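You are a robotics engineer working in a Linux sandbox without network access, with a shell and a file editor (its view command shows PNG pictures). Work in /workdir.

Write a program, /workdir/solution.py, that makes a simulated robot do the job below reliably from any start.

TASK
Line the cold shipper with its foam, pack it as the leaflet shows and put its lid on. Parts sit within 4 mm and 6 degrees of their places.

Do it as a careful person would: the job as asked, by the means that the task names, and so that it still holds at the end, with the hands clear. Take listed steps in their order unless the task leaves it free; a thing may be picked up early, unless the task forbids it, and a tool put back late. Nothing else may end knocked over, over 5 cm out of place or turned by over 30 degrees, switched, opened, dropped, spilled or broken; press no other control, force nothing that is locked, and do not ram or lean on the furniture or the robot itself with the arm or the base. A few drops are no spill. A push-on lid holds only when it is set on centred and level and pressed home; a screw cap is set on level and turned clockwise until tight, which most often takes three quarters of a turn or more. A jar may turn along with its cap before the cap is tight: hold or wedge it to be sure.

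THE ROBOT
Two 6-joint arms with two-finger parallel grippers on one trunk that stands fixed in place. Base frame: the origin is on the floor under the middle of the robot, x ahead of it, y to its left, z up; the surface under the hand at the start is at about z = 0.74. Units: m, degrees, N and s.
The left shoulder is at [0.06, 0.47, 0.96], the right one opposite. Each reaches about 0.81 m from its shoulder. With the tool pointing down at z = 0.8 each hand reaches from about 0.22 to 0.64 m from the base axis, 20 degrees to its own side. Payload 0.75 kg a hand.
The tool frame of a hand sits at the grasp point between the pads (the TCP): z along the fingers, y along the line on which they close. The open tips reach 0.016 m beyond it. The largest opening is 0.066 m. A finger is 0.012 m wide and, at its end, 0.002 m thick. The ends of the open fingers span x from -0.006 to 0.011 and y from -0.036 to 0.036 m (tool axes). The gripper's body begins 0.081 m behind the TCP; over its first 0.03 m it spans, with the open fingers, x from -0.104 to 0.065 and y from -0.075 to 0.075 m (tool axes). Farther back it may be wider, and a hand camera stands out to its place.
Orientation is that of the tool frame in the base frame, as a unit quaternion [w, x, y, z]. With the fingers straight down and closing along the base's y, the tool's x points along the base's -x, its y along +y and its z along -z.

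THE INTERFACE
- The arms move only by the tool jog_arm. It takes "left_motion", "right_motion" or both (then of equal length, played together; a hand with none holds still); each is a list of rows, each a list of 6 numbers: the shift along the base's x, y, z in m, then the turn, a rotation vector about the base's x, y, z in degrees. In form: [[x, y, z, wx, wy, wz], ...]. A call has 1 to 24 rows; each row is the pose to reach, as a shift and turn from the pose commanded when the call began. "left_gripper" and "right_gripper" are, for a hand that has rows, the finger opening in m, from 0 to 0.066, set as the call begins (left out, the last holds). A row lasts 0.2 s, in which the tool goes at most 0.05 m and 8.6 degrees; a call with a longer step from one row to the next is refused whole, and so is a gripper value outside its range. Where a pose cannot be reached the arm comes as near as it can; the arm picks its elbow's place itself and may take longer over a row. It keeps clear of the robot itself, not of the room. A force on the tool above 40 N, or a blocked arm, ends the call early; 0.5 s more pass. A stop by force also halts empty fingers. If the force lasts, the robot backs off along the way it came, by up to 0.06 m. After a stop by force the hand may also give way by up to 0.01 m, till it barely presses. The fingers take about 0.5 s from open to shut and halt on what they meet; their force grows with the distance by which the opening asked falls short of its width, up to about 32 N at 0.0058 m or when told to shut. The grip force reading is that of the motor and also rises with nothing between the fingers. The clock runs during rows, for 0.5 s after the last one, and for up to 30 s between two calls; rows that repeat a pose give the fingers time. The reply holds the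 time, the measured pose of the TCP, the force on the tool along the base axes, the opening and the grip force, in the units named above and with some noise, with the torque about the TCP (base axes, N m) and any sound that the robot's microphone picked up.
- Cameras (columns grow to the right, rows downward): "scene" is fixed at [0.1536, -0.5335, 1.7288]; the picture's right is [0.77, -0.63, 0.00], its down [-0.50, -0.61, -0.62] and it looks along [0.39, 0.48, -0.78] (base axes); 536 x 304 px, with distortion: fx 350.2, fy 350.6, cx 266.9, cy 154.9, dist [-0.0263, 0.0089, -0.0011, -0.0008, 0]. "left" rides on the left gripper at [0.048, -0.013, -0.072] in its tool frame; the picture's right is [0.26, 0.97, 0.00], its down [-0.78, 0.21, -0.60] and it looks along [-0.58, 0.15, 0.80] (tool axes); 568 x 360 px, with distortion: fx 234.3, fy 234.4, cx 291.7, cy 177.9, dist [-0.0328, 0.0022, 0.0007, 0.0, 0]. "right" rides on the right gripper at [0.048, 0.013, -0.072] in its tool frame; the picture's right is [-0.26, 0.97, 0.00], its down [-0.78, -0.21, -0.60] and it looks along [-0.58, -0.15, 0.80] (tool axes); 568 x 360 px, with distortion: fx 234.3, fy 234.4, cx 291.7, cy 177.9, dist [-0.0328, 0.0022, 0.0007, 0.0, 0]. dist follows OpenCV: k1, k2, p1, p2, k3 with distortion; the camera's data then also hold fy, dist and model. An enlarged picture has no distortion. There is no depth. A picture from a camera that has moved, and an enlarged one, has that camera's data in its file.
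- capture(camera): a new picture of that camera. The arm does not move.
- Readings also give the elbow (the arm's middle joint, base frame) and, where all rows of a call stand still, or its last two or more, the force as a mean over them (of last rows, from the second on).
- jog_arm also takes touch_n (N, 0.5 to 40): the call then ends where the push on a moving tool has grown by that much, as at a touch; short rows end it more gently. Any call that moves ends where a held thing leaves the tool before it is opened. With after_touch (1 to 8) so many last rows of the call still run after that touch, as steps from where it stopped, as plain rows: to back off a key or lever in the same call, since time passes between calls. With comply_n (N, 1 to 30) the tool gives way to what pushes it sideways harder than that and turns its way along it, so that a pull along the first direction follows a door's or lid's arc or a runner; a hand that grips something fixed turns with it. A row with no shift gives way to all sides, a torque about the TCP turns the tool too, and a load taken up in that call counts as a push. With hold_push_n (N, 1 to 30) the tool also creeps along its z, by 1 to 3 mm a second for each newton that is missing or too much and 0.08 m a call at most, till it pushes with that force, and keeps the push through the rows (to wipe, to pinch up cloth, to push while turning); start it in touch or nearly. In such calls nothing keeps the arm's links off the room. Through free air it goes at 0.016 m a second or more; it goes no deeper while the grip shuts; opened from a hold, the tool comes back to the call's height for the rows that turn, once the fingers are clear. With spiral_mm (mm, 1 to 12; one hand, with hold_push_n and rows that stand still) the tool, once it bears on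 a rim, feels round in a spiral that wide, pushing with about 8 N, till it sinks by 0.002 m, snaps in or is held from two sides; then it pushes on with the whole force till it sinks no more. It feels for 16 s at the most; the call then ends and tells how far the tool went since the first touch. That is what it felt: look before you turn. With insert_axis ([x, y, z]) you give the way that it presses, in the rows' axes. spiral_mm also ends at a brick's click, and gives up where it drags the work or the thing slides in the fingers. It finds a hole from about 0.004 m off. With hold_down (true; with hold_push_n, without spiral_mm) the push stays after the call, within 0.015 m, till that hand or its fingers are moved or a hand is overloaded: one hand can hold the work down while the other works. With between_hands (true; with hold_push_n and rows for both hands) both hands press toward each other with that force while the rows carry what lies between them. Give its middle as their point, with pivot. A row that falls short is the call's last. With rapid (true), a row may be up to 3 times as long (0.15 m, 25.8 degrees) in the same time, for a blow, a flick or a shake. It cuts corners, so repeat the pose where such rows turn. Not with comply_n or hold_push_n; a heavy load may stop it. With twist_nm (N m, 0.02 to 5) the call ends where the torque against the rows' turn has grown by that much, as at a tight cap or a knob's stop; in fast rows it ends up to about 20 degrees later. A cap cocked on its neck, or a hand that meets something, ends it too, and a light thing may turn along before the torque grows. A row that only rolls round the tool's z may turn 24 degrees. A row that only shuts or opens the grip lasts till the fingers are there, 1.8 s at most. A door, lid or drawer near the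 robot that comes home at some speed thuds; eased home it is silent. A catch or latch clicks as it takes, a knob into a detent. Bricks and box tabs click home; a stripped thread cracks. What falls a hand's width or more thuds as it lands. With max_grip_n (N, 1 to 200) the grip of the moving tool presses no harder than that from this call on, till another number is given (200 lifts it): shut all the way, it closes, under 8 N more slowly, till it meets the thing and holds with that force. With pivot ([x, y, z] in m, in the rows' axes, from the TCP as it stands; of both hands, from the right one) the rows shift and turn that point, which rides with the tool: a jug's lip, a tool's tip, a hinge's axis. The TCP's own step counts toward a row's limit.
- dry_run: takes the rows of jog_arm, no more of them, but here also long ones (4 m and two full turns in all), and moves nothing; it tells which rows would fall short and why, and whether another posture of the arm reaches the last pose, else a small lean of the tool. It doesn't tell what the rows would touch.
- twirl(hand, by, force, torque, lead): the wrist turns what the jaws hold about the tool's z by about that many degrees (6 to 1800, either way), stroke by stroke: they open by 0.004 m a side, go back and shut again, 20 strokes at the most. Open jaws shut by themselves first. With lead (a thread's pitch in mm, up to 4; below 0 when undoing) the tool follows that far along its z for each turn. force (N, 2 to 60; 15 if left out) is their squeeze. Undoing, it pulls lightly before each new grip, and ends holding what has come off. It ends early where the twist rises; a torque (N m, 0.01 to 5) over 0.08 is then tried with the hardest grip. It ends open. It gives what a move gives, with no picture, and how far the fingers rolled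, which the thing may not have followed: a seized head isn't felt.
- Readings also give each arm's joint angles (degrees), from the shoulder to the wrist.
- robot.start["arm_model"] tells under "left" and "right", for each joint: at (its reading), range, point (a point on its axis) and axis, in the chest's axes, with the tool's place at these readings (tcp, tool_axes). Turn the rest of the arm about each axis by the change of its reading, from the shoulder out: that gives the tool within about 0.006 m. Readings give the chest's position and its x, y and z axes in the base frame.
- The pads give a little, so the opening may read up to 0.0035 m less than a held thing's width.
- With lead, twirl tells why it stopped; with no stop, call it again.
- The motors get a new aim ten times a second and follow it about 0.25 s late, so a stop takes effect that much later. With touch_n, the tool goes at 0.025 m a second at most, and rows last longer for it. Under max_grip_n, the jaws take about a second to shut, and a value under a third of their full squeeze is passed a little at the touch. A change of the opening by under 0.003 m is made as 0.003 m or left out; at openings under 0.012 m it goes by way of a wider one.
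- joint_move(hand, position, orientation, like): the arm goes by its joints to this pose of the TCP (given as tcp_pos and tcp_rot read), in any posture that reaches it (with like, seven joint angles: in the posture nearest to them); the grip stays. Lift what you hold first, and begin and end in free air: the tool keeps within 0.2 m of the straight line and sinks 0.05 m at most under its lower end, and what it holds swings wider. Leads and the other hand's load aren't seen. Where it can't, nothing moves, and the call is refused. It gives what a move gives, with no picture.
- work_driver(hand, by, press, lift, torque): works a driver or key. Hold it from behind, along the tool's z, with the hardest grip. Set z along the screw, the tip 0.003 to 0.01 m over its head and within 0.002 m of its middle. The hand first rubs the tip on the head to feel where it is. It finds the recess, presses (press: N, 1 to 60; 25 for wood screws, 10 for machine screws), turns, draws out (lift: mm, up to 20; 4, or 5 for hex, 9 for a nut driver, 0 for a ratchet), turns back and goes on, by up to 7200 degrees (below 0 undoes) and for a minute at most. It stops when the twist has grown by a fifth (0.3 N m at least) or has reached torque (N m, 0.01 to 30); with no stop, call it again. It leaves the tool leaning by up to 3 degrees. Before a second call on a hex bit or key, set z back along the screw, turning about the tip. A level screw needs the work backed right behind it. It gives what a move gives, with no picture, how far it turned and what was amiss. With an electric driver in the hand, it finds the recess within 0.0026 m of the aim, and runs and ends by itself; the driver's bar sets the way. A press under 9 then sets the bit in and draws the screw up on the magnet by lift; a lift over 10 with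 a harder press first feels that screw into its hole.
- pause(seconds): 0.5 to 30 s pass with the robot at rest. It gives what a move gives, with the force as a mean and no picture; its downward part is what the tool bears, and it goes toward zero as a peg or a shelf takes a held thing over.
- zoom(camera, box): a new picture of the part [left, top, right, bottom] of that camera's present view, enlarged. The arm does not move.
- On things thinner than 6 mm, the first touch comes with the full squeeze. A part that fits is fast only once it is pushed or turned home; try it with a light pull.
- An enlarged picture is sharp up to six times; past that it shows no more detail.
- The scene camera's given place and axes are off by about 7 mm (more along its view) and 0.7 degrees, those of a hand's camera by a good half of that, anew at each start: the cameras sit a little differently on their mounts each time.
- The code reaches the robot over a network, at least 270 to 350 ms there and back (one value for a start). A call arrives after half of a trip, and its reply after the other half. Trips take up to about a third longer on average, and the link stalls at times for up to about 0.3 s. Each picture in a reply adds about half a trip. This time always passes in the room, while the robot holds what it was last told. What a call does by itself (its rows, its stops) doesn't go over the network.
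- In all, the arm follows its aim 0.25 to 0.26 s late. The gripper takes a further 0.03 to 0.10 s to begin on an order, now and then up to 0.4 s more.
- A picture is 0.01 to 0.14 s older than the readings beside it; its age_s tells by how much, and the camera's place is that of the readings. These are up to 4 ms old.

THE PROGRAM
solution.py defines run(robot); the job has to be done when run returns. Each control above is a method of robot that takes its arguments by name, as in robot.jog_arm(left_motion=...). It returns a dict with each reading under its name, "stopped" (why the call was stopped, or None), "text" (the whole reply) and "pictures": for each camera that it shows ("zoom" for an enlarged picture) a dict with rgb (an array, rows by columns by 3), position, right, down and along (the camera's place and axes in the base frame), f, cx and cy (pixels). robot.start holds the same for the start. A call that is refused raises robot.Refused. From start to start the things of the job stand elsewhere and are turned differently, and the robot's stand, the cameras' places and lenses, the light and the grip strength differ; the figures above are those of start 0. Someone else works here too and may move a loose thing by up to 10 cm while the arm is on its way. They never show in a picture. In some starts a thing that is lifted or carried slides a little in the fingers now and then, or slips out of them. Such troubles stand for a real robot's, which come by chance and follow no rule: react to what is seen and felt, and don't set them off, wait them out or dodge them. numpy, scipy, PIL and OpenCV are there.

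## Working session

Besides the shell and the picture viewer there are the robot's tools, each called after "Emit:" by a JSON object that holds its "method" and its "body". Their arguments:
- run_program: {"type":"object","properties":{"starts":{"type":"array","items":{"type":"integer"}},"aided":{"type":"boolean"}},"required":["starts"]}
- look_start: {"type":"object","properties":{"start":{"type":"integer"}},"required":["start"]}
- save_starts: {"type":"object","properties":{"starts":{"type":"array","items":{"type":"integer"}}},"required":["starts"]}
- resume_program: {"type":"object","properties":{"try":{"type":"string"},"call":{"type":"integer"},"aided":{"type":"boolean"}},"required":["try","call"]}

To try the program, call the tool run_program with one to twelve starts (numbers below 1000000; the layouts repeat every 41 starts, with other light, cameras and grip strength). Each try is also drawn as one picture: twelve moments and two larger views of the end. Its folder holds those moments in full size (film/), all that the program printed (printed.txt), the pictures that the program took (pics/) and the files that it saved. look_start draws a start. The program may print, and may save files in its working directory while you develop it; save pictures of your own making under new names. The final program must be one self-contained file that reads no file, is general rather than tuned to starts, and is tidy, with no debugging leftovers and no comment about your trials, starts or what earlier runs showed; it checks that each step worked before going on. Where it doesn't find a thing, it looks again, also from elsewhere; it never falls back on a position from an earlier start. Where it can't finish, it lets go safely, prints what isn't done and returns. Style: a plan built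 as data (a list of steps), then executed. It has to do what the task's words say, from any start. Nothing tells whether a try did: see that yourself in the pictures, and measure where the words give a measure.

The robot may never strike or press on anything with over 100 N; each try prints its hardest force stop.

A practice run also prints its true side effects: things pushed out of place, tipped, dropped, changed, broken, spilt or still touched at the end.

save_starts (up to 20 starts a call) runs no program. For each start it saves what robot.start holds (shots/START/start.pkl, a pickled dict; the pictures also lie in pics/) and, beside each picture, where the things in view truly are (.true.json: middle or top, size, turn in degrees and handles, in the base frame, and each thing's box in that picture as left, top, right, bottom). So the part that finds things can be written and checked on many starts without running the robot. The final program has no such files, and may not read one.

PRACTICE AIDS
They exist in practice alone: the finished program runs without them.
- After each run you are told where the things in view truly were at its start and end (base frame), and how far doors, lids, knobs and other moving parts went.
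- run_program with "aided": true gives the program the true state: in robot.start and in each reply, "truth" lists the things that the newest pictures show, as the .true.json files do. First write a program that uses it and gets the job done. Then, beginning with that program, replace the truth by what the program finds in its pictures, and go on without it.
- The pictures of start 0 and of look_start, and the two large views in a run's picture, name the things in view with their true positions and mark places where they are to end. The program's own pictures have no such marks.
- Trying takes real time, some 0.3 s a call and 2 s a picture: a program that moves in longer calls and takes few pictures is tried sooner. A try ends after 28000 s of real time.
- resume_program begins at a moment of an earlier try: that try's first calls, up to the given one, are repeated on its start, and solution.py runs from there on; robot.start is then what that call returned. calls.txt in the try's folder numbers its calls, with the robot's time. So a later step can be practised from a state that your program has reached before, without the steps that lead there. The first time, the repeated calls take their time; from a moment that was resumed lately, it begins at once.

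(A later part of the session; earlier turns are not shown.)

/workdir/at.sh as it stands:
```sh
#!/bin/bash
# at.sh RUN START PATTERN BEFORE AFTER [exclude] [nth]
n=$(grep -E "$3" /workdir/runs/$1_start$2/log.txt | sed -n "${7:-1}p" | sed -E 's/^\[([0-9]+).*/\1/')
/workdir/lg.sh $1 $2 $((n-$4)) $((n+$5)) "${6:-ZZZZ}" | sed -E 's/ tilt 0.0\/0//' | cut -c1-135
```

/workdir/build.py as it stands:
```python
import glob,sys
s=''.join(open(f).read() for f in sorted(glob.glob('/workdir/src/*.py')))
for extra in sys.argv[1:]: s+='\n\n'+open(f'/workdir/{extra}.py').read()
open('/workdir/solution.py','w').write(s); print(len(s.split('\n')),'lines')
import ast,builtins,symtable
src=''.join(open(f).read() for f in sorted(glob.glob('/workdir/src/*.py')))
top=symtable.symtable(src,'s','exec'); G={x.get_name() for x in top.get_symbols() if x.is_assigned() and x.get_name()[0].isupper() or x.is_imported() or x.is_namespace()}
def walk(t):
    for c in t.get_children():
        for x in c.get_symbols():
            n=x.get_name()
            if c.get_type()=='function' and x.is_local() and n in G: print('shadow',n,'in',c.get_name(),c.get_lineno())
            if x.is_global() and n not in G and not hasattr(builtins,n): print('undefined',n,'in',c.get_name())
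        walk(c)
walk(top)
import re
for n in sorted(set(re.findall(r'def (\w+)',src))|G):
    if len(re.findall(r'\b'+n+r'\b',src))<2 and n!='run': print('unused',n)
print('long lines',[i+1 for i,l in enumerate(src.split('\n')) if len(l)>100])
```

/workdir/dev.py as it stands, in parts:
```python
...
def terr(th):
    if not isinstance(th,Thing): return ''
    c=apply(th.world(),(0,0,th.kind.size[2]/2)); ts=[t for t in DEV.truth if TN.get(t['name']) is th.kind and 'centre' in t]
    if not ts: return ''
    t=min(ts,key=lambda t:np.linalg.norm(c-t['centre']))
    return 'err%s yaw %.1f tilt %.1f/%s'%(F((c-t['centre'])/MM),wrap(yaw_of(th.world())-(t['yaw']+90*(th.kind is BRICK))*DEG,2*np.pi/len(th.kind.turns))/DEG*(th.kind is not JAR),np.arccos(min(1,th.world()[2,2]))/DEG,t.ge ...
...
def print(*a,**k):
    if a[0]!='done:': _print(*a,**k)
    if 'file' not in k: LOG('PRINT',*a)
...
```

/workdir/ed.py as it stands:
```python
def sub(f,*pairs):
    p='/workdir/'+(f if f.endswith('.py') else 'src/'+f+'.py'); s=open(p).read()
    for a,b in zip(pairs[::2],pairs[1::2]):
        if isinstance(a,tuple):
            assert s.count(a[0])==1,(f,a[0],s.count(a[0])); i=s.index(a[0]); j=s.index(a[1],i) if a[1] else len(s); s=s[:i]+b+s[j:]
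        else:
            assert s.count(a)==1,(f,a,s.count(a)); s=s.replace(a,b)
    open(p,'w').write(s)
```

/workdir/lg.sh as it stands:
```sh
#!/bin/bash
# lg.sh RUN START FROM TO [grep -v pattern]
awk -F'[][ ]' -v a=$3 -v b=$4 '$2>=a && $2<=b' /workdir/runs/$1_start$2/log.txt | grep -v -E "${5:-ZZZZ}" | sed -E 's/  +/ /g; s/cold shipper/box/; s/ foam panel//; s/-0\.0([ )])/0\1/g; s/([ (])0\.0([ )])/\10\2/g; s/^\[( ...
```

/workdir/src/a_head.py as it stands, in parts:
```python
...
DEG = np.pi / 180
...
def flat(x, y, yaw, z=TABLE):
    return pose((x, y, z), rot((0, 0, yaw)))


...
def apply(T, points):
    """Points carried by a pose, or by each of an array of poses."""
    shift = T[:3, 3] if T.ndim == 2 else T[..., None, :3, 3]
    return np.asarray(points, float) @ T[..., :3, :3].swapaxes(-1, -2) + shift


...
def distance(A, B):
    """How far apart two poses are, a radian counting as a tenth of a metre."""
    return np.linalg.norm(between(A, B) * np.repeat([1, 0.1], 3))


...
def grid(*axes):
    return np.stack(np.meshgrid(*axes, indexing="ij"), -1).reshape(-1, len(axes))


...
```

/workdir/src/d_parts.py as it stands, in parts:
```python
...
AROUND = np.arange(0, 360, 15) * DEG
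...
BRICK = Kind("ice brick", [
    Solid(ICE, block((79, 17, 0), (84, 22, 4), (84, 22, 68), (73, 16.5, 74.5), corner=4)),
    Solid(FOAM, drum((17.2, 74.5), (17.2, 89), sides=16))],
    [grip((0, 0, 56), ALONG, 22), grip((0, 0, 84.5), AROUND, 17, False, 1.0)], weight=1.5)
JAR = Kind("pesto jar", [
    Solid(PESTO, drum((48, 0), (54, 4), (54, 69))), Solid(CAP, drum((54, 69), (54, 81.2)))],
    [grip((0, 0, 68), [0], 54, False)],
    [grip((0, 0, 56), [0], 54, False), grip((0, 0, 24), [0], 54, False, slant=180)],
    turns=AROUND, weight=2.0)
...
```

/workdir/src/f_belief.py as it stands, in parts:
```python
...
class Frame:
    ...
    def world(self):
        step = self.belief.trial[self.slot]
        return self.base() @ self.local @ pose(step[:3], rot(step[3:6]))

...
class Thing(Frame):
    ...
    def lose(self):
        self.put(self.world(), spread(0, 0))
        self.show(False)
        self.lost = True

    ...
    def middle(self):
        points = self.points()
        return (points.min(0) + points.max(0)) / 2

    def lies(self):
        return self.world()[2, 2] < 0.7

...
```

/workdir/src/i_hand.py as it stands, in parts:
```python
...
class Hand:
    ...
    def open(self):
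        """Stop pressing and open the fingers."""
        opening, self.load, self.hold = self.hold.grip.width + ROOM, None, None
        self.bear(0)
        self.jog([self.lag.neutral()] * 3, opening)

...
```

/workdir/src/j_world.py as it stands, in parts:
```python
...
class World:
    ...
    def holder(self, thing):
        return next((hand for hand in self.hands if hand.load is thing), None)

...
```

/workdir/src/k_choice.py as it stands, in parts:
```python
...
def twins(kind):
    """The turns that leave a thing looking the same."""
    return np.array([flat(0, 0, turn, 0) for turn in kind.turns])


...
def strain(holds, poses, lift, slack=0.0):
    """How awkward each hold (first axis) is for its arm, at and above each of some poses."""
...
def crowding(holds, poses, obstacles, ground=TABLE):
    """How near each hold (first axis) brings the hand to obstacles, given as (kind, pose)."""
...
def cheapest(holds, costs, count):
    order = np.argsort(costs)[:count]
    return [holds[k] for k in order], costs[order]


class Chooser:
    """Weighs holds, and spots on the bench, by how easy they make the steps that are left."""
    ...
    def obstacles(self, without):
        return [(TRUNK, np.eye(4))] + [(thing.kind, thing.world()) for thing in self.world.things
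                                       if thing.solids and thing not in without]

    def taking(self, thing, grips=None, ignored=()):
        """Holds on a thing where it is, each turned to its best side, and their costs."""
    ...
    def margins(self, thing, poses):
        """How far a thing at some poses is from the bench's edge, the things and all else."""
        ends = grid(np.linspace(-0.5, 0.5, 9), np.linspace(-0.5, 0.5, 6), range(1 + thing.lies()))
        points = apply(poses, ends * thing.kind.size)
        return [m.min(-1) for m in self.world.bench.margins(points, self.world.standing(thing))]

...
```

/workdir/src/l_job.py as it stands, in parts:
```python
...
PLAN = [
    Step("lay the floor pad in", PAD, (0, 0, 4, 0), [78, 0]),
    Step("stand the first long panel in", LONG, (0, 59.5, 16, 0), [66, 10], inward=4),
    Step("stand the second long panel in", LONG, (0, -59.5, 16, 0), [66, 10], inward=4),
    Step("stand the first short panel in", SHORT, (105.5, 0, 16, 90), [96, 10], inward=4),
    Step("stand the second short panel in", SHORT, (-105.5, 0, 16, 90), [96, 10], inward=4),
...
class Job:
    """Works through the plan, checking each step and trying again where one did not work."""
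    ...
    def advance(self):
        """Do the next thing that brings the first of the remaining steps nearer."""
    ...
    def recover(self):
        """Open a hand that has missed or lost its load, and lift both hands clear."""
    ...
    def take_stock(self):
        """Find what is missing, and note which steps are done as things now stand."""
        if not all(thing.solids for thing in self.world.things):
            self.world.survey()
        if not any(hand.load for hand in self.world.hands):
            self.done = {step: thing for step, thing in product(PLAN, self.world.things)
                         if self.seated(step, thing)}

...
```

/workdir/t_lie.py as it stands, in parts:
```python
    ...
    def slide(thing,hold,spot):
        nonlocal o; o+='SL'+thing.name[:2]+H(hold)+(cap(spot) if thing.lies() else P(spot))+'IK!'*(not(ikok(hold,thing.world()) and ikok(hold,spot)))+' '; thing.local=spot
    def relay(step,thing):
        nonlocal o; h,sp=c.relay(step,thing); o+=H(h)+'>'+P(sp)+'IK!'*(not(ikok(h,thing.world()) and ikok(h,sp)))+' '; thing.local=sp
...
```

```bash
cd /workdir && python3 - <<'E'
from ed import sub
sub('k_choice',
'''        cost = np.repeat(cost, len(turns)) + crowding(holds, thing.world(), [])
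        holds, cost = cheapest(holds, cost, 64)
''','''        low = crowding(holds, np.array([thing.world(), flat(0, 0, 0)]), []).sum(1)
        holds, cost = cheapest(holds, np.repeat(cost, len(turns)) + low, 64)
''',
'''to where it is easily picked up."""''','''to where it is easily picked up or stood up."""''')
E
python3 build.py; timeout 450 python3 t_lie.py 5 21 3 18 28
cat > tip.py <<'E'
# ---- dev: lay a part on its side at a chosen pose, then let the job's own logic stand it up
def _run(robot):
    job=Job(robot); w=job.world; c=job.chooser; job.take_stock()
    s=next(s for s in range(30) if pickle.load(open(f'/workdir/shots/{s}/start.pkl','rb'))['left_tcp_pos']==robot.start['left_tcp_pos'])
    kind,x,y,cap={22:(JAR,0.275,-0.47,-165),10:(JAR,0.33,-0.44,150),8:(JAR,0.29,-0.42,180),9:(JAR,0.33,-0.36,0),24:(BRICK,0.30,-0.2,140),3:(BRICK,0.29,-0.15,-60)}[s]
    step=next(p for p in PLAN if p.kind is kind)
    thing=min((t for t in w.things if t.kind is kind),key=lambda t:np.linalg.norm(t.middle()[:2]-(x,y)))
    goal=flat(x,y,(cap+90)*DEG)@kind.rests[1]
    holds,cost=cheapest(*c.taking(thing),200)
    spots=np.array([flat(a,b,t)@kind.rests[1] for a,b,t in grid(x+np.arange(0,.1,.02),y+np.arange(-.06,.07,.02),AROUND)])
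    m=np.array(c.margins(thing,spots)); spots=spots[(m[0]>0)&(m[1]>0.02)]
    far=np.array([distance(T,goal) for T in spots])*30; spots=spots[:,None]@twins(kind)
    ok=cost<50; holds=[h for h,k in zip(holds,ok) if k]; cost=cost[ok]
    tot=strain(holds,spots,0.015)+crowding(holds,spots,c.obstacles([thing]))+cost[:,None,None]+far[:,None]
    i,j,k=np.unravel_index(tot.argmin(),tot.shape); print('lay',tot.min().round())
    old=c.relay; c.relay=lambda *a:(holds[i],spots[j,k]); job.relay(step,thing); c.relay=old
    def off(S): return np.linalg.norm(apply(S,kind.middle[None])[:,0]-apply(goal,kind.middle),axis=1)*1000+np.linalg.norm(S[:,:3,2]-goal[:3,2],axis=1)*100
    for _ in range(2):
        if sl:=c.slide(thing,off):
            try: job.slide(*sl)
            except Trouble as e: print('setup',e); job.recover(); job.take_stock()
    T=thing.world(); print('laid',thing.middle().round(3),round(np.arctan2(T[1,2],T[0,2])/DEG),terr(thing)); LOG('LAID')
    thing.lose(); job.chooser=Chooser(w); job.chooser.shipper_slide=lambda r:None; job.remaining=lambda:[(step,thing)]
    def ins(hand,st): job.relay(st,thing)
    job.insert=ins
    for k in range(6):
        try:
            job.recover(); job.take_stock(); print('up',round(thing.world()[2,2],2),terr(thing))
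            if not thing.lies() and not w.holder(thing): break
            job.advance()
        except Trouble as e: print('trouble',e)
E
python3 build.py dev tip
```

```text
2018 lines
long lines []
21/21 ice (0.35 -0.08 cap-117) gap31 R20>(0.49 -0.00 29) in SLicR90(0.40 -0.06 cap-57) R50>(0.38 -0.03 -150) in  32s
3/3 ice (0.28 -0.13 cap-60) gap49 SLicR90(0.34 -0.11 cap0) R62>(0.31 -0.11 -120) in  21s
18/18 ice (0.28 -0.16 cap119) gap52 SLicR90(0.41 -0.15 cap164) in  21s
28/28 ice (0.44 -0.23 cap101) gap9 SLicR90(0.35 -0.22 cap26) R50>(0.47 -0.11 -150) in  27s
2144 lines
long lines []
```

Emit:
{"method": "run_program", "body": {"starts": [22,10,8,9,24,3], "aided": true}}

```text
start 22: the program ran to its end; ended at 218 s after 102 calls; force stops 0; side effects: none; picture: runs/029_start22/film.png
truly, at the start (base frame, m): cold shipper middle [0.445, 0.029, 0.781], turned 180.0 degrees; foam floor pad middle [0.339, 0.234, 0.784], turned -92.0 degrees; long foam panel middle [0.59, 0.33, 0.788], turned -90.0 degrees; short foam panel middle [0.48, 0.394, 0.788], turned -90.0 degrees; ice brick middle [0.363, -0.163, 0.784], turned -98.0 degrees; frozen pesto jar middle [0.373, -0.32, 0.781], turned -88.0 degrees; long foam panel middle [0.535, 0.33, 0.788], turned -90.0 degrees; short foam panel middle [0.48, 0.266, 0.788], turned -90.0 degrees; ice brick middle [0.351, -0.217, 0.784], turned -86.0 degrees; frozen pesto jar middle [0.334, -0.464, 0.781], turned 87.0 degrees; shipper lid middle [0.538, -0.247, 0.768], turned -114.0 degrees
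truly, at the end (base frame, m): cold shipper middle [0.445, 0.029, 0.781], turned 180.0 degrees; foam floor pad middle [0.339, 0.234, 0.784], turned -92.0 degrees; long foam panel middle [0.59, 0.33, 0.788], turned -90.0 degrees; short foam panel middle [0.48, 0.394, 0.788], turned -90.0 degrees; ice brick middle [0.363, -0.163, 0.784], turned -98.0 degrees; frozen pesto jar middle [0.373, -0.32, 0.781], turned -88.0 degrees; long foam panel middle [0.535, 0.33, 0.788], turned -90.0 degrees; short foam panel middle [0.48, 0.266, 0.788], turned -90.0 degrees; ice brick middle [0.351, -0.217, 0.784], turned -86.0 degrees; frozen pesto jar middle [0.308, -0.54, 0.767], turned -32.0 degrees; shipper lid middle [0.538, -0.247, 0.768], turned -114.0 degrees; brown pizza box lid flap middle [0.43, -0.592, 0.741], turned to 0.0 degrees (shut 90.0, open 0.0); frozen sausage stromboli middle [0.475, -0.508, 0.756], turned -87.0 degrees; brown pizza box left lid wing middle [0.314, -0.71, 0.741], turned to 0.0 degrees (shut 90.0, open 0.0); brown pizza box lid middle [0.43, -0.713, 0.741], turned to -0.0 degrees (shut 90.0, open 0.0); brown pizza box right lid wing middle [0.546, -0.71, 0.741], turned to 0.0 degrees (shut 90.0, open 0.0)
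truly, parts that move: brown pizza box lid flap turns from 90 (shut) to 0 (open) degrees: 0 at the start, 0 to 0 on the way, 0 at the end; brown pizza box left lid wing turns from 90 (shut) to 0 (open) degrees: 0 at the start, 0 to 0 on the way, 0 at the end; brown pizza box lid turns from 90 (shut) to 0 (open) degrees: -0 at the start, -0 to -0 on the way, -0 at the end; brown pizza box left back ear turns from 90 (shut) to 0 (open) degrees: 0 at the start, 0 to 0 on the way, 0 at the end; brown pizza box back wall turns from 90 (shut) to 0 (open) degrees: -0 at the start, -0 to -0 on the way, -0 at the end; brown pizza box right lid wing turns from 90 (shut) to 0 (open) degrees: 0 at the start, 0 to 0 on the way, 0 at the end
lay 7.0
laid [ 0.282 -0.469  0.767] -166 err(6.2 0.8 0.0) yaw 0.0 tilt 90.0/90
up 0.0 err(5.1 1.8 0.0) yaw 0.0 tilt 90.0/90
up 0.0 err(5.2 2.7 0.0) yaw 0.0 tilt 90.0/90
trouble no hand can bring the pesto jar to its seat
up 0.0 err(5.2 2.7 0.0) yaw 0.0 tilt 90.0/90
trouble no hand can bring the pesto jar to its seat
up 0.0 err(5.2 2.7 0.0) yaw 0.0 tilt 90.0/90
trouble no hand can bring the pesto jar to its seat
up 0.0 err(5.2 2.7 0.0) yaw 0.0 tilt 90.0/90
trouble no hand can bring the pesto jar to its seat
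up 0.0 err(5.2 2.7 0.0) yaw 0.0 tilt 90.0/90
trouble no hand can bring the pesto jar to its seat
calls 102 pics 51 clock 218 real 215 cpu 50

start 10: the program ran to its end; ended at 281 s after 135 calls; force stops 0; side effects: none; picture: runs/029_start10/film.png
truly, at the start (base frame, m): cold shipper middle [0.409, 0.047, 0.781], turned -62.0 degrees; foam floor pad middle [0.372, 0.346, 0.784], turned -89.0 degrees; long foam panel middle [0.59, 0.33, 0.788], turned -90.0 degrees; short foam panel middle [0.48, 0.394, 0.788], turned -90.0 degrees; ice brick middle [0.304, -0.14, 0.784], turned -74.0 degrees; frozen pesto jar middle [0.336, -0.28, 0.781], turned -148.0 degrees; long foam panel middle [0.535, 0.33, 0.788], turned -90.0 degrees; short foam panel middle [0.48, 0.266, 0.788], turned -90.0 degrees; ice brick middle [0.328, -0.203, 0.784], turned -95.0 degrees; frozen pesto jar middle [0.356, -0.408, 0.781], turned 38.0 degrees; shipper lid middle [0.561, -0.304, 0.768], turned -117.0 degrees
truly, at the end (base frame, m): cold shipper middle [0.409, 0.047, 0.781], turned -62.0 degrees; foam floor pad middle [0.372, 0.346, 0.784], turned -89.0 degrees; long foam panel middle [0.59, 0.33, 0.788], turned -90.0 degrees; short foam panel middle [0.48, 0.394, 0.788], turned -90.0 degrees; ice brick middle [0.304, -0.14, 0.784], turned -74.0 degrees; frozen pesto jar middle [0.336, -0.28, 0.781], turned -148.0 degrees; long foam panel middle [0.535, 0.33, 0.788], turned -90.0 degrees; short foam panel middle [0.48, 0.266, 0.788], turned -90.0 degrees; ice brick middle [0.328, -0.203, 0.784], turned -95.0 degrees; frozen pesto jar middle [0.322, -0.066, 0.781], turned -88.0 degrees; shipper lid middle [0.561, -0.304, 0.768], turned -117.0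 degrees
truly, parts that move: brown pizza box lid flap turns from 90 (shut) to 0 (open) degrees: 0 at the start, 0 to 0 on the way, 0 at the end; brown pizza box left lid wing turns from 90 (shut) to 0 (open) degrees: 0 at the start, 0 to 0 on the way, 0 at the end; brown pizza box lid turns from 90 (shut) to 0 (open) degrees: -0 at the start, -0 to -0 on the way, -0 at the end; brown pizza box left back ear turns from 90 (shut) to 0 (open) degrees: 0 at the start, 0 to 0 on the way, 0 at the end; brown pizza box back wall turns from 90 (shut) to 0 (open) degrees: -0 at the start, -0 to -0 on the way, -0 at the end; brown pizza box right lid wing turns from 90 (shut) to 0 (open) degrees: 0 at the start, 0 to 0 on the way, 0 at the end
lay 7.0
laid [ 0.335 -0.435  0.767] 149 err(1.9 0.6 -0.0) yaw -0.0 tilt 90.0/90
up 0.0 err(1.5 0.6 0.0) yaw -0.0 tilt 90.0/90
up 0.0 err(1.4 0.3 0.0) yaw 0.0 tilt 90.0/90
up 1.0 err(0.1 2.9 -0.4) yaw -0.0 tilt 0.0/0
calls 135 pics 63 clock 281 real 254 cpu 55

start 8: the program ran to its end; ended at 292 s after 135 calls; force stops 0; side effects: none; picture: runs/029_start8/film.png
truly, at the start (base frame, m): cold shipper middle [0.417, 0.014, 0.781], turned -109.0 degrees; foam floor pad middle [0.35, 0.293, 0.784], turned 98.0 degrees; long foam panel middle [0.59, 0.28, 0.788], turned -90.0 degrees; short foam panel middle [0.48, 0.344, 0.788], turned -90.0 degrees; ice brick middle [0.34, -0.202, 0.784], turned -74.0 degrees; frozen pesto jar middle [0.373, -0.384, 0.781], turned 122.0 degrees; long foam panel middle [0.535, 0.28, 0.788], turned -90.0 degrees; short foam panel middle [0.48, 0.216, 0.788], turned -90.0 degrees; ice brick middle [0.469, -0.169, 0.784], turned -68.0 degrees; frozen pesto jar middle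 [0.322, -0.485, 0.781], turned -25.0 degrees; shipper lid middle [0.617, -0.327, 0.768], turned -175.0 degrees
truly, at the end (base frame, m): cold shipper middle [0.417, 0.014, 0.781], turned -109.0 degrees; foam floor pad middle [0.35, 0.293, 0.784], turned 98.0 degrees; long foam panel middle [0.59, 0.28, 0.788], turned -90.0 degrees; short foam panel middle [0.48, 0.344, 0.788], turned -90.0 degrees; ice brick middle [0.34, -0.202, 0.784], turned -74.0 degrees; frozen pesto jar middle [0.373, -0.384, 0.781], turned 122.0 degrees; long foam panel middle [0.535, 0.28, 0.788], turned -90.0 degrees; short foam panel middle [0.48, 0.216, 0.788], turned -90.0 degrees; ice brick middle [0.469, -0.169, 0.784], turned -68.0 degrees; frozen pesto jar middle [0.301, 0.117, 0.781], turned -20.0 degrees; shipper lid middle [0.617, -0.327, 0.768], turned -175.0 degrees
truly, parts that move: brown pizza box left lid wing turns from 90 (shut) to 0 (open) degrees: 0 at the start, 0 to 0 on the way, 0 at the end; brown pizza box left back ear turns from 90 (shut) to 0 (open) degrees: 0 at the start, 0 to 0 on the way, 0 at the end; brown pizza box lid turns from 90 (shut) to 0 (open) degrees: -0 at the start, -0 to -0 on the way, -0 at the end; brown pizza box lid flap turns from 90 (shut) to 0 (open) degrees: 0 at the start, 0 to 0 on the way, 0 at the end; brown pizza box back wall turns from 90 (shut) to 0 (open) degrees: -0 at the start, -0 to -0 on the way, -0 at the end; brown pizza box right lid wing turns from 90 (shut) to 0 (open) degrees: 0 at the start, 0 to 0 on the way, 0 at the end
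lay 8.0
laid [ 0.277 -0.427  0.767] 180 err(7.6 -1.4 0.0) yaw 0.0 tilt 90.0/90
up -0.0 err(7.9 -1.3 0.0) yaw 0.0 tilt 90.0/90
up -0.0 err(6.3 -1.3 0.0) yaw 0.0 tilt 90.0/90
up 1.0 err(3.6 0.6 -0.4) yaw 0.0 tilt 0.0/0
calls 135 pics 63 clock 291 real 240 cpu 44

start 9: the program ran to its end; ended at 228 s after 122 calls; force stops 0; side effects: none; picture: runs/029_start9/film.png
truly, at the start (base frame, m): cold shipper middle [0.433, 0.05, 0.781], turned 3.0 degrees; foam floor pad middle [0.352, 0.295, 0.784], turned -87.0 degrees; long foam panel middle [0.59, 0.28, 0.788], turned -90.0 degrees; short foam panel middle [0.48, 0.344, 0.788], turned -90.0 degrees; ice brick middle [0.354, -0.142, 0.784], turned -62.0 degrees; frozen pesto jar middle [0.502, -0.107, 0.781], turned -92.0 degrees; long foam panel middle [0.535, 0.28, 0.788], turned -90.0 degrees; short foam panel middle [0.48, 0.216, 0.788], turned -90.0 degrees; ice brick middle [0.477, -0.189, 0.784], turned -117.0 degrees; frozen pesto jar middle [0.291, -0.343, 0.781], turned 85.0 degrees; shipper lid middle [0.508, -0.364, 0.768], turned 172.0 degrees; cold shipper leaflet middle [0.789, 0.031, 0.873], turned -93.0 degrees
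truly, at the end (base frame, m): cold shipper middle [0.434, 0.051, 0.781], turned 3.0 degrees; foam floor pad middle [0.352, 0.295, 0.784], turned -87.0 degrees; long foam panel middle [0.59, 0.28, 0.788], turned -90.0 degrees; short foam panel middle [0.48, 0.344, 0.788], turned -90.0 degrees; ice brick middle [0.354, -0.142, 0.784], turned -62.0 degrees; frozen pesto jar middle [0.502, -0.107, 0.781], turned -92.0 degrees; long foam panel middle [0.535, 0.28, 0.788], turned -90.0 degrees; short foam panel middle [0.48, 0.216, 0.788], turned -90.0 degrees; ice brick middle [0.477, -0.189, 0.784], turned -117.0 degrees; frozen pesto jar middle [0.266, -0.032, 0.781], turned 117.0 degrees; shipper lid middle [0.508, -0.364, 0.768], turned 172.0 degrees
truly, parts that move: brown pizza box lid flap turns from 90 (shut) to 0 (open) degrees: 0 at the start, 0 to 0 on the way, 0 at the end; brown pizza box left lid wing turns from 90 (shut) to 0 (open) degrees: 0 at the start, 0 to 0 on the way, 0 at the end; brown pizza box lid turns from 90 (shut) to 0 (open) degrees: -0 at the start, -0 to -0 on the way, -0 at the end; brown pizza box left back ear turns from 90 (shut) to 0 (open) degrees: 0 at the start, 0 to 0 on the way, 0 at the end; brown pizza box right lid wing turns from 90 (shut) to 0 (open) degrees: 0 at the start, 0 to 0 on the way, 0 at the end
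lay 7.0
laid [ 0.332 -0.366  0.767] 0 err(-8.0 -4.4 0.0) yaw -0.0 tilt 90.0/89
up -0.0 err(-6.5 -4.1 0.0) yaw -0.0 tilt 90.0/89
up -0.0 err(-7.3 -4.0 0.0) yaw -0.0 tilt 90.0/89
up 1.0 err(-5.0 -1.0 -0.4) yaw 0.0 tilt 0.0/0
calls 122 pics 62 clock 227 real 195 cpu 35

start 24: the program ran to its end; ended at 364 s after 164 calls; force stops 0; side effects: none; picture: runs/029_start24/film.png
truly, at the start (base frame, m): cold shipper middle [0.492, 0.079, 0.781], turned 9.0 degrees; foam floor pad middle [0.363, 0.325, 0.784], turned -92.0 degrees; long foam panel middle [0.59, 0.33, 0.788], turned -90.0 degrees; short foam panel middle [0.48, 0.394, 0.788], turned -90.0 degrees; ice brick middle [0.379, -0.113, 0.784], turned -81.0 degrees; frozen pesto jar middle [0.37, -0.327, 0.781], turned 106.0 degrees; long foam panel middle [0.535, 0.33, 0.788], turned -90.0 degrees; short foam panel middle [0.48, 0.266, 0.788], turned -90.0 degrees; ice brick middle [0.306, -0.174, 0.784], turned -78.0 degrees; frozen pesto jar middle [0.282, -0.457, 0.781], turned 81.0 degrees; shipper lid middle [0.591, -0.289, 0.768], turned -67.0 degrees; cold shipper leaflet middle [0.792, 0.131, 0.873], turned -87.0 degrees
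truly, at the end (base frame, m): cold shipper middle [0.492, 0.079, 0.781], turned 9.0 degrees; foam floor pad middle [0.363, 0.325, 0.784], turned -92.0 degrees; long foam panel middle [0.59, 0.33, 0.788], turned -90.0 degrees; short foam panel middle [0.48, 0.394, 0.788], turned -90.0 degrees; ice brick middle [0.407, -0.107, 0.784], turned -81.0 degrees; frozen pesto jar middle [0.37, -0.327, 0.781], turned 106.0 degrees; long foam panel middle [0.535, 0.33, 0.788], turned -90.0 degrees; short foam panel middle [0.48, 0.266, 0.788], turned -90.0 degrees; ice brick middle [0.307, -0.006, 0.784], turned 179.0 degrees; frozen pesto jar middle [0.282, -0.457, 0.781], turned 81.0 degrees; shipper lid middle [0.591, -0.289, 0.768], turned -67.0 degrees
truly, parts that move: brown pizza box lid flap turns from 90 (shut) to 0 (open) degrees: 0 at the start, 0 to 0 on the way, 0 at the end; brown pizza box left lid wing turns from 90 (shut) to 0 (open) degrees: 0 at the start, 0 to 0 on the way, 0 at the end; brown pizza box lid turns from 90 (shut) to 0 (open) degrees: -0 at the start, -0 to -0 on the way, -0 at the end; brown pizza box left back ear turns from 90 (shut) to 0 (open) degrees: 0 at the start, 0 to 0 on the way, 0 at the end; brown pizza box back wall turns from 90 (shut) to 0 (open) degrees: -0 at the start, -0 to -0 on the way, -0 at the end
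lay 10.0
setup the ice brick has been moved
laid [ 0.312 -0.204  0.751] 143 err(2.9 0.1 0.0) yaw 0.9 tilt 90.0/90
up 0.0 err(1.7 -0.4 0.0) yaw 0.8 tilt 90.0/90
trouble stopped in row 15 (right hand): the held thing left the tool; the commanded pose is now the measured one
up 0.0 err(1.9 3.4 0.0) yaw 0.5 tilt 90.0/90
up 1.0 err(1.2 2.3 0.5) yaw 1.0 tilt 0.0/0
calls 164 pics 78 clock 362 real 297 cpu 78

start 3: the program ran to its end; ended at 110 s after 42 calls; force stops 0; side effects: ship ice is still touched; picture: runs/029_start3/film.png
truly, at the start (base frame, m): cold shipper middle [0.411, 0.14, 0.781], turned 164.0 degrees; foam floor pad middle [0.332, 0.392, 0.784], turned -88.0 degrees; long foam panel middle [0.59, 0.38, 0.788], turned -90.0 degrees; short foam panel middle [0.48, 0.444, 0.788], turned -90.0 degrees; ice brick middle [0.348, -0.061, 0.784], turned -97.0 degrees; frozen pesto jar middle [0.407, -0.272, 0.781], turned -75.0 degrees; long foam panel middle [0.535, 0.38, 0.788], turned -90.0 degrees; short foam panel middle [0.48, 0.316, 0.788], turned -90.0 degrees; ice brick middle [0.385, -0.15, 0.784], turned -108.0 degrees; frozen pesto jar middle [0.309, -0.264, 0.781], turned 174.0 degrees; shipper lid middle [0.545, -0.145, 0.768], turned -89.0 degrees
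truly, at the end (base frame, m): cold shipper middle [0.411, 0.14, 0.781], turned 164.0 degrees; foam floor pad middle [0.332, 0.392, 0.784], turned -88.0 degrees; long foam panel middle [0.59, 0.38, 0.788], turned -90.0 degrees; short foam panel middle [0.48, 0.444, 0.788], turned -90.0 degrees; ice brick middle [0.297, -0.116, 0.751], turned 80.0 degrees; frozen pesto jar middle [0.407, -0.272, 0.781], turned -75.0 degrees; long foam panel middle [0.535, 0.38, 0.788], turned -90.0 degrees; short foam panel middle [0.48, 0.316, 0.788], turned -90.0 degrees; ice brick middle [0.382, -0.087, 0.858], turned 98.0 degrees; frozen pesto jar middle [0.309, -0.264, 0.781], turned 174.0 degrees; shipper lid middle [0.545, -0.145, 0.768], turned -89.0 degrees; frozen sausage stromboli middle [0.475, -0.458, 0.756], turned -87.0 degrees; brown pizza box lid flap middle [0.43, -0.542, 0.741], turned to 0.0 degrees (shut 90.0, open 0.0); brown pizza box left lid wing middle [0.314, -0.66, 0.741], turned to 0.0 degrees (shut 90.0, open 0.0); brown pizza box lid middle [0.43, -0.663, 0.741], turned to -0.0 degrees (shut 90.0, open 0.0); cold shipper leaflet middle [0.741, 0.067, 0.873], turned -92.0 degrees
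truly, parts that move: brown pizza box lid flap turns from 90 (shut) to 0 (open) degrees: 0 at the start, 0 to 0 on the way, 0 at the end; brown pizza box left lid wing turns from 90 (shut) to 0 (open) degrees: 0 at the start, 0 to 0 on the way, 0 at the end; brown pizza box lid turns from 90 (shut) to 0 (open) degrees: -0 at the start, -0 to -0 on the way, -0 at the end; brown pizza box back wall turns from 90 (shut) to 0 (open) degrees: -0 at the start, -0 to -0 on the way, -0 at the end; brown pizza box left side turns from 90 (shut) to 0 (open) degrees: 0 at the start, 0 to 0 on the way, 0 at the end; brown pizza box left back ear turns from 90 (shut) to 0 (open) degrees: 0 at the start, 0 to 0 on the way, 0 at the end; brown pizza box right lid wing turns from 90 (shut) to 0 (open) degrees: 0 at the start, 0 to 0 on the way, 0 at the end
lay 124.0
  File "solution.py", line 2107, in run   File "solution.py", line 2128, in _run   File "solution.py", line 1860, in relay   File "solution.py", line 1440, in review <run_path>.Trouble: the ice brick has been moved 
calls 42 pics 24 clock 108 real 139 cpu 34
```

```bash
cd /workdir && ./at.sh 029 22 "LAID" 0 60 "mem\|fit" | cut -c1-150 | head -24; echo; grep -v "fit\|mem" runs/029_start24/log.txt | sed -n '/GRASP/,$p' | cut -c1-150 | head -70; ls runs/029_start24/film
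```

```text
69 fit pesto jar [r35, s36, l37] q0.87 w0.84 s122 z3.5 d(1.2 2.0 -0.5 1.2 -0.7 0) err(6.2 0.8 0) yaw 0 tilt 90.0/90
69 PRINT laid [ 0.282 -0.469 0.767] -166 err(6.2 0.8 0) yaw 0 tilt 90.0/90
69 LAID
70 glide r (305 -463 904) by (0 0 64) miss (0.3 -0.3 0.3 -0.1 0 -0.2) F (-1 -1 -4) w66.1
73 glide l (240 700 1020) by (-17 755 22) miss (0.7 1.2 -0.1 0.8 -0.1 0) F (-3 -6 -4) w66.1
75 glide r (305 -463 962) by (0 0 58) miss (-0.2 0.2 0.1 0 0.1 0.1) F (-2 0 -5) w66.1
76 glide r (240 -700 1020) by (-66 -237 58) miss (-0.1 -0.8 0.6 -0.2 -0.3 0.1) F (-3 4 -4) w66.1
77 fit box [s38] q1.00 w0.99 s34 z1.8 d(0.1 -0.1 0 0 0 0) err(3.8 4.0 0) yaw 0.3
77 fit rack [s38] q0.81 w0.76 s33 z3.0 d(-0.6 0.2 0 0 0 0.0) 
77 mem ra:65/94 lo:96/27 lo:98/27 sh:97/22 sh:93/20
77 fit foam floor pad [s38] q0.99 w0.97 s49 z0.9 d(0 0.4 0 0 0 0.1) err(0.6 4.7 0) yaw 0.2
77 fit shipper lid [s38] q0.94 w0.92 s40 z1.8 d(0 -0.3 0 0 0 0) err(5.0 3.8 0) yaw 0.5
77 fit ice brick [s38] q0.74 w0.67 s9 z1.1 d(0 -0.2 0 0 0.0 -0.2) err(3.7 2.0 0.5) yaw 0.7
77 fit ice brick [s38] q0.78 w0.68 s9 z0.7 d(0.1 0.1 0 0 0 -0.1) err(3.1 2.5 0.5) yaw 0.8
77 fit pesto jar [s38] q0.95 w0.93 s23 z0.3 d(0 0 0 0 0 0) err(4.2 1.8 -0.4) yaw 0
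78 fit pesto jar [s39] q0.23 w0.15 s10 z2.6 BAD d(-26.3 15.2 0 0.0 0 -23.5) err(-18.2 20.4 13.6) yaw 0 tilt 0.0/90
79 fit pesto jar [s40] q0.94 w0.91 s43 z0.7 d(1.0 0 1.6 0 -1.2 0) err(4.5 1.5 0) yaw 0 tilt 90.0/90
79 search pesto jar 38 (0.320 -0.458) -76
79 fit pesto jar [s40] q0.93 w0.90 s43 z0.7 d(0 0 0 0 0 0) err(4.5 1.5 0) yaw 0 tilt 90.0/90
80 glide l (300 200 1050) by (61 -499 30) miss (0.5 -1.1 0.1 0 0.1 0) F (-5 6 -4) w66.1
81 fit box [l41] q0.99 w0.98 s27 z1.2 d(0.1 0.2 0 0.0 0 0) err(3.2 4.1 0) yaw 0.3
81 fit rack [l41] q0.93 w0.90 s30 z3.3 d(0.7 -0.2 0 0.0 0 0) 
81 mem ra:95/60 lo:73/7 lo:90/16 sh:82/9 sh:82/5
81 fit foam floor pad [l41] q0.94 w0.93 s47 z1.9 d(0.5 0.5 0 0 0.0 0.1) err(1.7 4.3 0) yaw 0.3

[18 41] GRASP ice brick right (0.309 -0.178 0.836) head 103 lean 50 w17
[20 75]  glide r (309 -178 888) by (3 15 -161) miss (-0.6 0.6 0.3 0.1 0.0 0.2) F (-5 -1 1) w66.0
[26 80]  glide r (311 -184 863) by (4 -1 -29) miss (-0.5 -0.3 -0.4 0.1 -0.1 -0.1) F (-6 -3 3) w43.0
[27 81]  glide r (311 -184 853) by (-0 -0 -10) miss (0.7 0.5 0.5 0.2 -0.1 0.0) F (0 1 3) w43.0
[28 83]  glide r (311 -184 836) by (1 0 -16) miss (-0.6 -0.1 -0.5 -0.1 0.2 0.1) F (-1 -0 2) w43.0
[31 87]  glide r (312 -182 860) by (0 0 25) miss (-1.8 0.1 -1.1 0.2 0.2 0.5) F (-0 -1 -7) w15.9
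[32 93]  glide l (410 190 1000) by (106 -8 -49) miss (-0.8 0.3 -0.2 -0.1 -0.1 -0.3) F (-8 3 -3) w66.0
[33 95]  glide r (314 -182 947) by (0 0 86) miss (-2.5 -0.5 -0.6 -0.0 0.3 0.2) F (-0 2 -6) w15.9
[35 102]  glide r (307 -91 866) by (-9 91 -81) miss (0.7 0.1 0.2 -0.1 -0.1 -0.1) F (-5 -12 -0) w15.9
[39 102] REL est(-213.0 -184.8 118.6) yaw 5.9 tilt 89.6 true(-212.2 -183.1 117.0) yaw 37 tilt 89
[40 107]  glide r (307 -91 775) by (8 -6 -88) miss (0.6 -1.8 -0.0 -0.1 0.1 -0.4) F (-4 -8 2) w15.9
[41 107] REL est(-209.2 -189.5 45.8) yaw -0.2 tilt 99.9 true(-206.9 -187.9 39.0) yaw -3 tilt 97
[42 112]  glide r (306 -91 745) by (0 -2 -30) miss (-1.5 -2.5 -9.5 -0.5 0.5 -0.2) F (5 9 1) w15.7
[44 115]  glide r (304 -89 802) by (0 0 46) miss (0.3 0.5 0.7 0.3 -0.1 0.2) F (-0 -1 -4) w42.6
[45 117]  glide l (450 150 1000) by (43 -43 -4) miss (-0.6 -1.1 0.2 -0.0 0.1 0.3) F (-10 7 -3) w66.0
[47 117] GRASP ice brick right (0.305 -0.098 0.759) head -67 lean 0 w17
[48 122]  glide r (303 -89 866) by (0 0 64) miss (-0.5 -0.8 -0.8 0.2 0.1 0.4) F (-1 -1 -4) w42.6
[50 131]  glide r (305 -98 867) by (1 -10 0) miss (2.0 -0.4 0.2 -1.2 0.2 -0.8) F (-4 -8 0) w65.7
[51 133]  glide r (305 -98 818) by (2 -0 -49) miss (0.6 -0.8 0.3 -0.2 -0.1 -0.3) F (1 0 2) w65.7
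[56 133] PRINT setup the ice brick has been moved
[57 139]  glide r (305 -101 898) by (0 0 82) miss (0.3 0.8 -1.1 0.0 0.2 -0.0) F (-1 1 -5) w65.7
[60 148]  glide l (240 700 1020) by (-210 550 21) miss (3.2 -0.1 -0.1 0.1 0.2 -0.3) F (-4 -5 -4) w66.0
[62 151]  glide r (304 -102 956) by (0 0 57) miss (0.2 0.6 0.3 -0.1 0.2 0.3) F (1 0 -4) w65.7
[64 159]  glide r (240 -700 1020) by (-64 -598 64) miss (0.5 -1.5 -0.4 0.3 0.2 0.3) F (-3 5 -4) w65.7
[70 159] search ice brick 32 (0.405 -0.105) 10
[71 178]  glide l (300 200 1050) by (63 -501 30) miss (0.4 -0.5 0.3 -0.1 0.1 0.1) F (-4 6 -3) w66.0
[73 184]  glide r (300 -200 1050) by (60 499 29) miss (0.8 0.2 0.3 0.0 -0.1 -0.1) F (-3 -6 -3) w65.7
[74 184] GRASP ice brick right (0.303 -0.095 0.759) head 113 lean 0 w17
[75 192]  glide r (303 -95 867) by (2 106 -183) miss (1.4 0.6 0.3 0.1 -0.4 -0.2) F (-5 -6 1) w65.7
[76 193]  glide r (303 -95 818) by (1 1 -49) miss (0.9 1.5 0.9 -0.1 -0.0 -0.1) F (1 0 3) w65.7
[77 197]  glide l (250 150 1000) by (-50 -51 -49) miss (0.5 -0.3 -1.4 0.1 -0.0 0.2) F (4 -5 2) w66.0
[83 202]  glide r (304 -95 793) by (3 -1 -24) miss (-2.0 -0.4 -1.0 -0.3 0.1 -0.2) F (-5 -6 2) w42.6
[84 203]  glide r (304 -95 783) by (-2 -0 -11) miss (-0.1 0.2 0.4 -0.1 0.1 -0.1) F (2 1 4) w42.6
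[85 205]  glide r (304 -95 759) by (-0 0 -24) miss (0.1 -0.1 -0.3 0.0 0.1 -0.2) F (-4 -6 3) w42.6
[88 213]  glide r (264 -169 760) by (-40 -76 1) miss (-1.5 -0.5 -1.8 0.5 0.2 0.2) F (4 5 -4) w16.1
[90 216]  glide r (265 -169 803) by (0 0 42) miss (-1.0 0.1 -0.0 0.0 0.1 -0.0) F (-1 -1 -5) w43.2
[93 216] PRINT laid [ 0.312 -0.204  0.751] 143 err(2.9 0.1 0.0) yaw 0.9 tilt 90.0/90
[93 216] LAID
[94 222]  glide r (265 -169 898) by (0 0 96) miss (-2.3 0.2 -1.7 -0.1 0.1 0.2) F (-1 -1 -5) w43.2
[97 230]  glide l (240 700 1020) by (-10 551 19) miss (1.6 0.8 0.1 -0.1 0.1 -0.3) F (-4 -4 -4) w66.0
[99 233]  glide r (267 -169 956) by (0 0 56) miss (-1.3 0.8 -0.7 0.1 -0.0 0.3) F (-1 0 -4) w43.2
[101 242]  glide r (240 -700 1020) by (-28 -530 63) miss (1.2 -0.8 -0.2 -0.2 -0.3 -0.0) F (-4 5 -2) w43.2
[106 242] search ice brick 49 (0.339 -0.227) -127
[107 261]  glide l (300 200 1050) by (61 -500 30) miss (-0.6 -0.4 0.2 0.0 -0.2 0.0) F (-4 5 -4) w66.0
[109 267]  glide r (300 -200 1050) by (61 500 30) miss (1.3 0.4 0.5 -0.2 0.0 -0.2) F (-5 -6 -4) w43.2
[110 267] PRINT up 0.0 err(1.7 -0.4 0.0) yaw 0.8 tilt 90.0/90
[110 267] GRASP ice brick right (0.269 -0.173 0.759) head -37 lean 0 w17
[111 274]  glide r (269 -173 867) by (-30 27 -182) miss (1.0 0.4 0.7 -0.1 0.4 -0.0) F (2 0 3) w66.0
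[112 276]  glide r (269 -173 818) by (1 0 -48) miss (0.3 -0.1 0.4 0.1 0.1 -0.3) F (-0 1 3) w66.0
[118 281]  glide r (268 -172 793) by (-1 3 -23) miss (0.5 -0.2 0.4 0.1 -0.0 0.2) F (1 1 3) w43.0
[119 282]  glide r (268 -172 783) by (1 -0 -10) miss (-1.0 0.3 0.8 0.1 -0.0 0.1) F (0 0 3) w43.0
[120 284]  glide r (268 -172 759) by (-1 0 -23) miss (0.9 0.2 -0.1 0.0 0.0 -0.2) F (1 1 3) w43.0
[123 291] TEXT jog_arm ['stopped in row 15 (right hand): the held thing left the tool; the commanded pose is now the measured one']
[126 296]  glide r (315 -173 803) by (0 0 41) miss (-1.2 -0.2 -1.1 0.1 0.1 0.1) F (1 1 -4) w43.4
[127 299]  glide l (250 70 1000) by (-51 -132 -50) miss (-0.6 -3.0 -0.4 0.0 0.1 -0.7) F (-3 6 -1) w66.0
[129 299] PRINT trouble stopped in row 15 (right hand): the held thing left the tool; the commanded pose is now the measured one
[130 303]  glide r (318 -171 867) by (0 0 62) miss (-0.6 0.4 -0.2 0.4 0.1 0.1) F (0 0 -5) w43.4
[130 303] PRINT up 0.0 err(1.9 3.4 0.0) yaw 0.5 tilt 90.0/90
[130 303] GRASP ice brick right (0.311 -0.169 0.756) head 116 lean 40 w17
[131 310]  glide l (290 150 1000) by (40 77 1) miss (-0.5 -2.3 1.2 0.1 0.2 -0.7) F (4 -7 2) w66.0
[133 319]  glide r (311 -169 863) by (-7 3 -5) miss (0.3 -0.9 -1.4 0.0 -0.7 0.3) F (4 8 -3) w66.0
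[134 321]  glide r (311 -169 814) by (0 -1 -50) miss (1.4 0.6 0.3 0.1 -0.1 -0.3) F (1 0 3) w66.0
[140 325]  glide r (311 -171 789) by (2 -2 -22) miss (-1.8 0.4 0.1 -0.1 0.2 0.2) F (-4 -6 2) w43.0
[141 327]  glide r (311 -171 779) by (-2 0 -10) miss (-1.0 -1.9 0.3 -0.5 0.2 -0.1) F (-0 -1 4) w43.0
[142 328]  glide r (311 -171 779) by (-1 -2 0) miss (1.3 1.2 1.6 0.2 -0.1 -0.3) F (0 -1 0) w43.0
[143 329]  glide r (311 -171 779) by (1 1 2) miss (-0.8 0.2 -0.2 0.0 -0.1 0.1) F (-1 -2 -3) w43.0
[144 331]  glide r (311 -171 756) by (-1 0 -23) miss (0.4 -0.1 -0.9 0.2 -0.1 0.1) F (-3 -5 3) w43.0
[147 335]  glide r (311 -170 781) by (0 0 25) miss (0.4 1.4 0.5 -0.0 0.2 -0.1) F (5 7 -8) w15.5
[148 337]  glide l (290 270 1000) by (-1 118 -0) miss (-0.9 -3.2 0.4 -0.1 -0.2 -0.2) F (6 -4 2) w66.0
[149 339]  glide r (311 -171 868) by (0 0 87) miss (-1.0 -0.5 -2.1 0.1 0.2 0.2) F (-1 1 -6) w15.5
00_0s.png
01_15s.png
02_41s.png
03_83s.png
04_112s.png
05_133s.png
06_159s.png
07_197s.png
08_242s.png
09_276s.png
10_322s.png
11_364s.png
```

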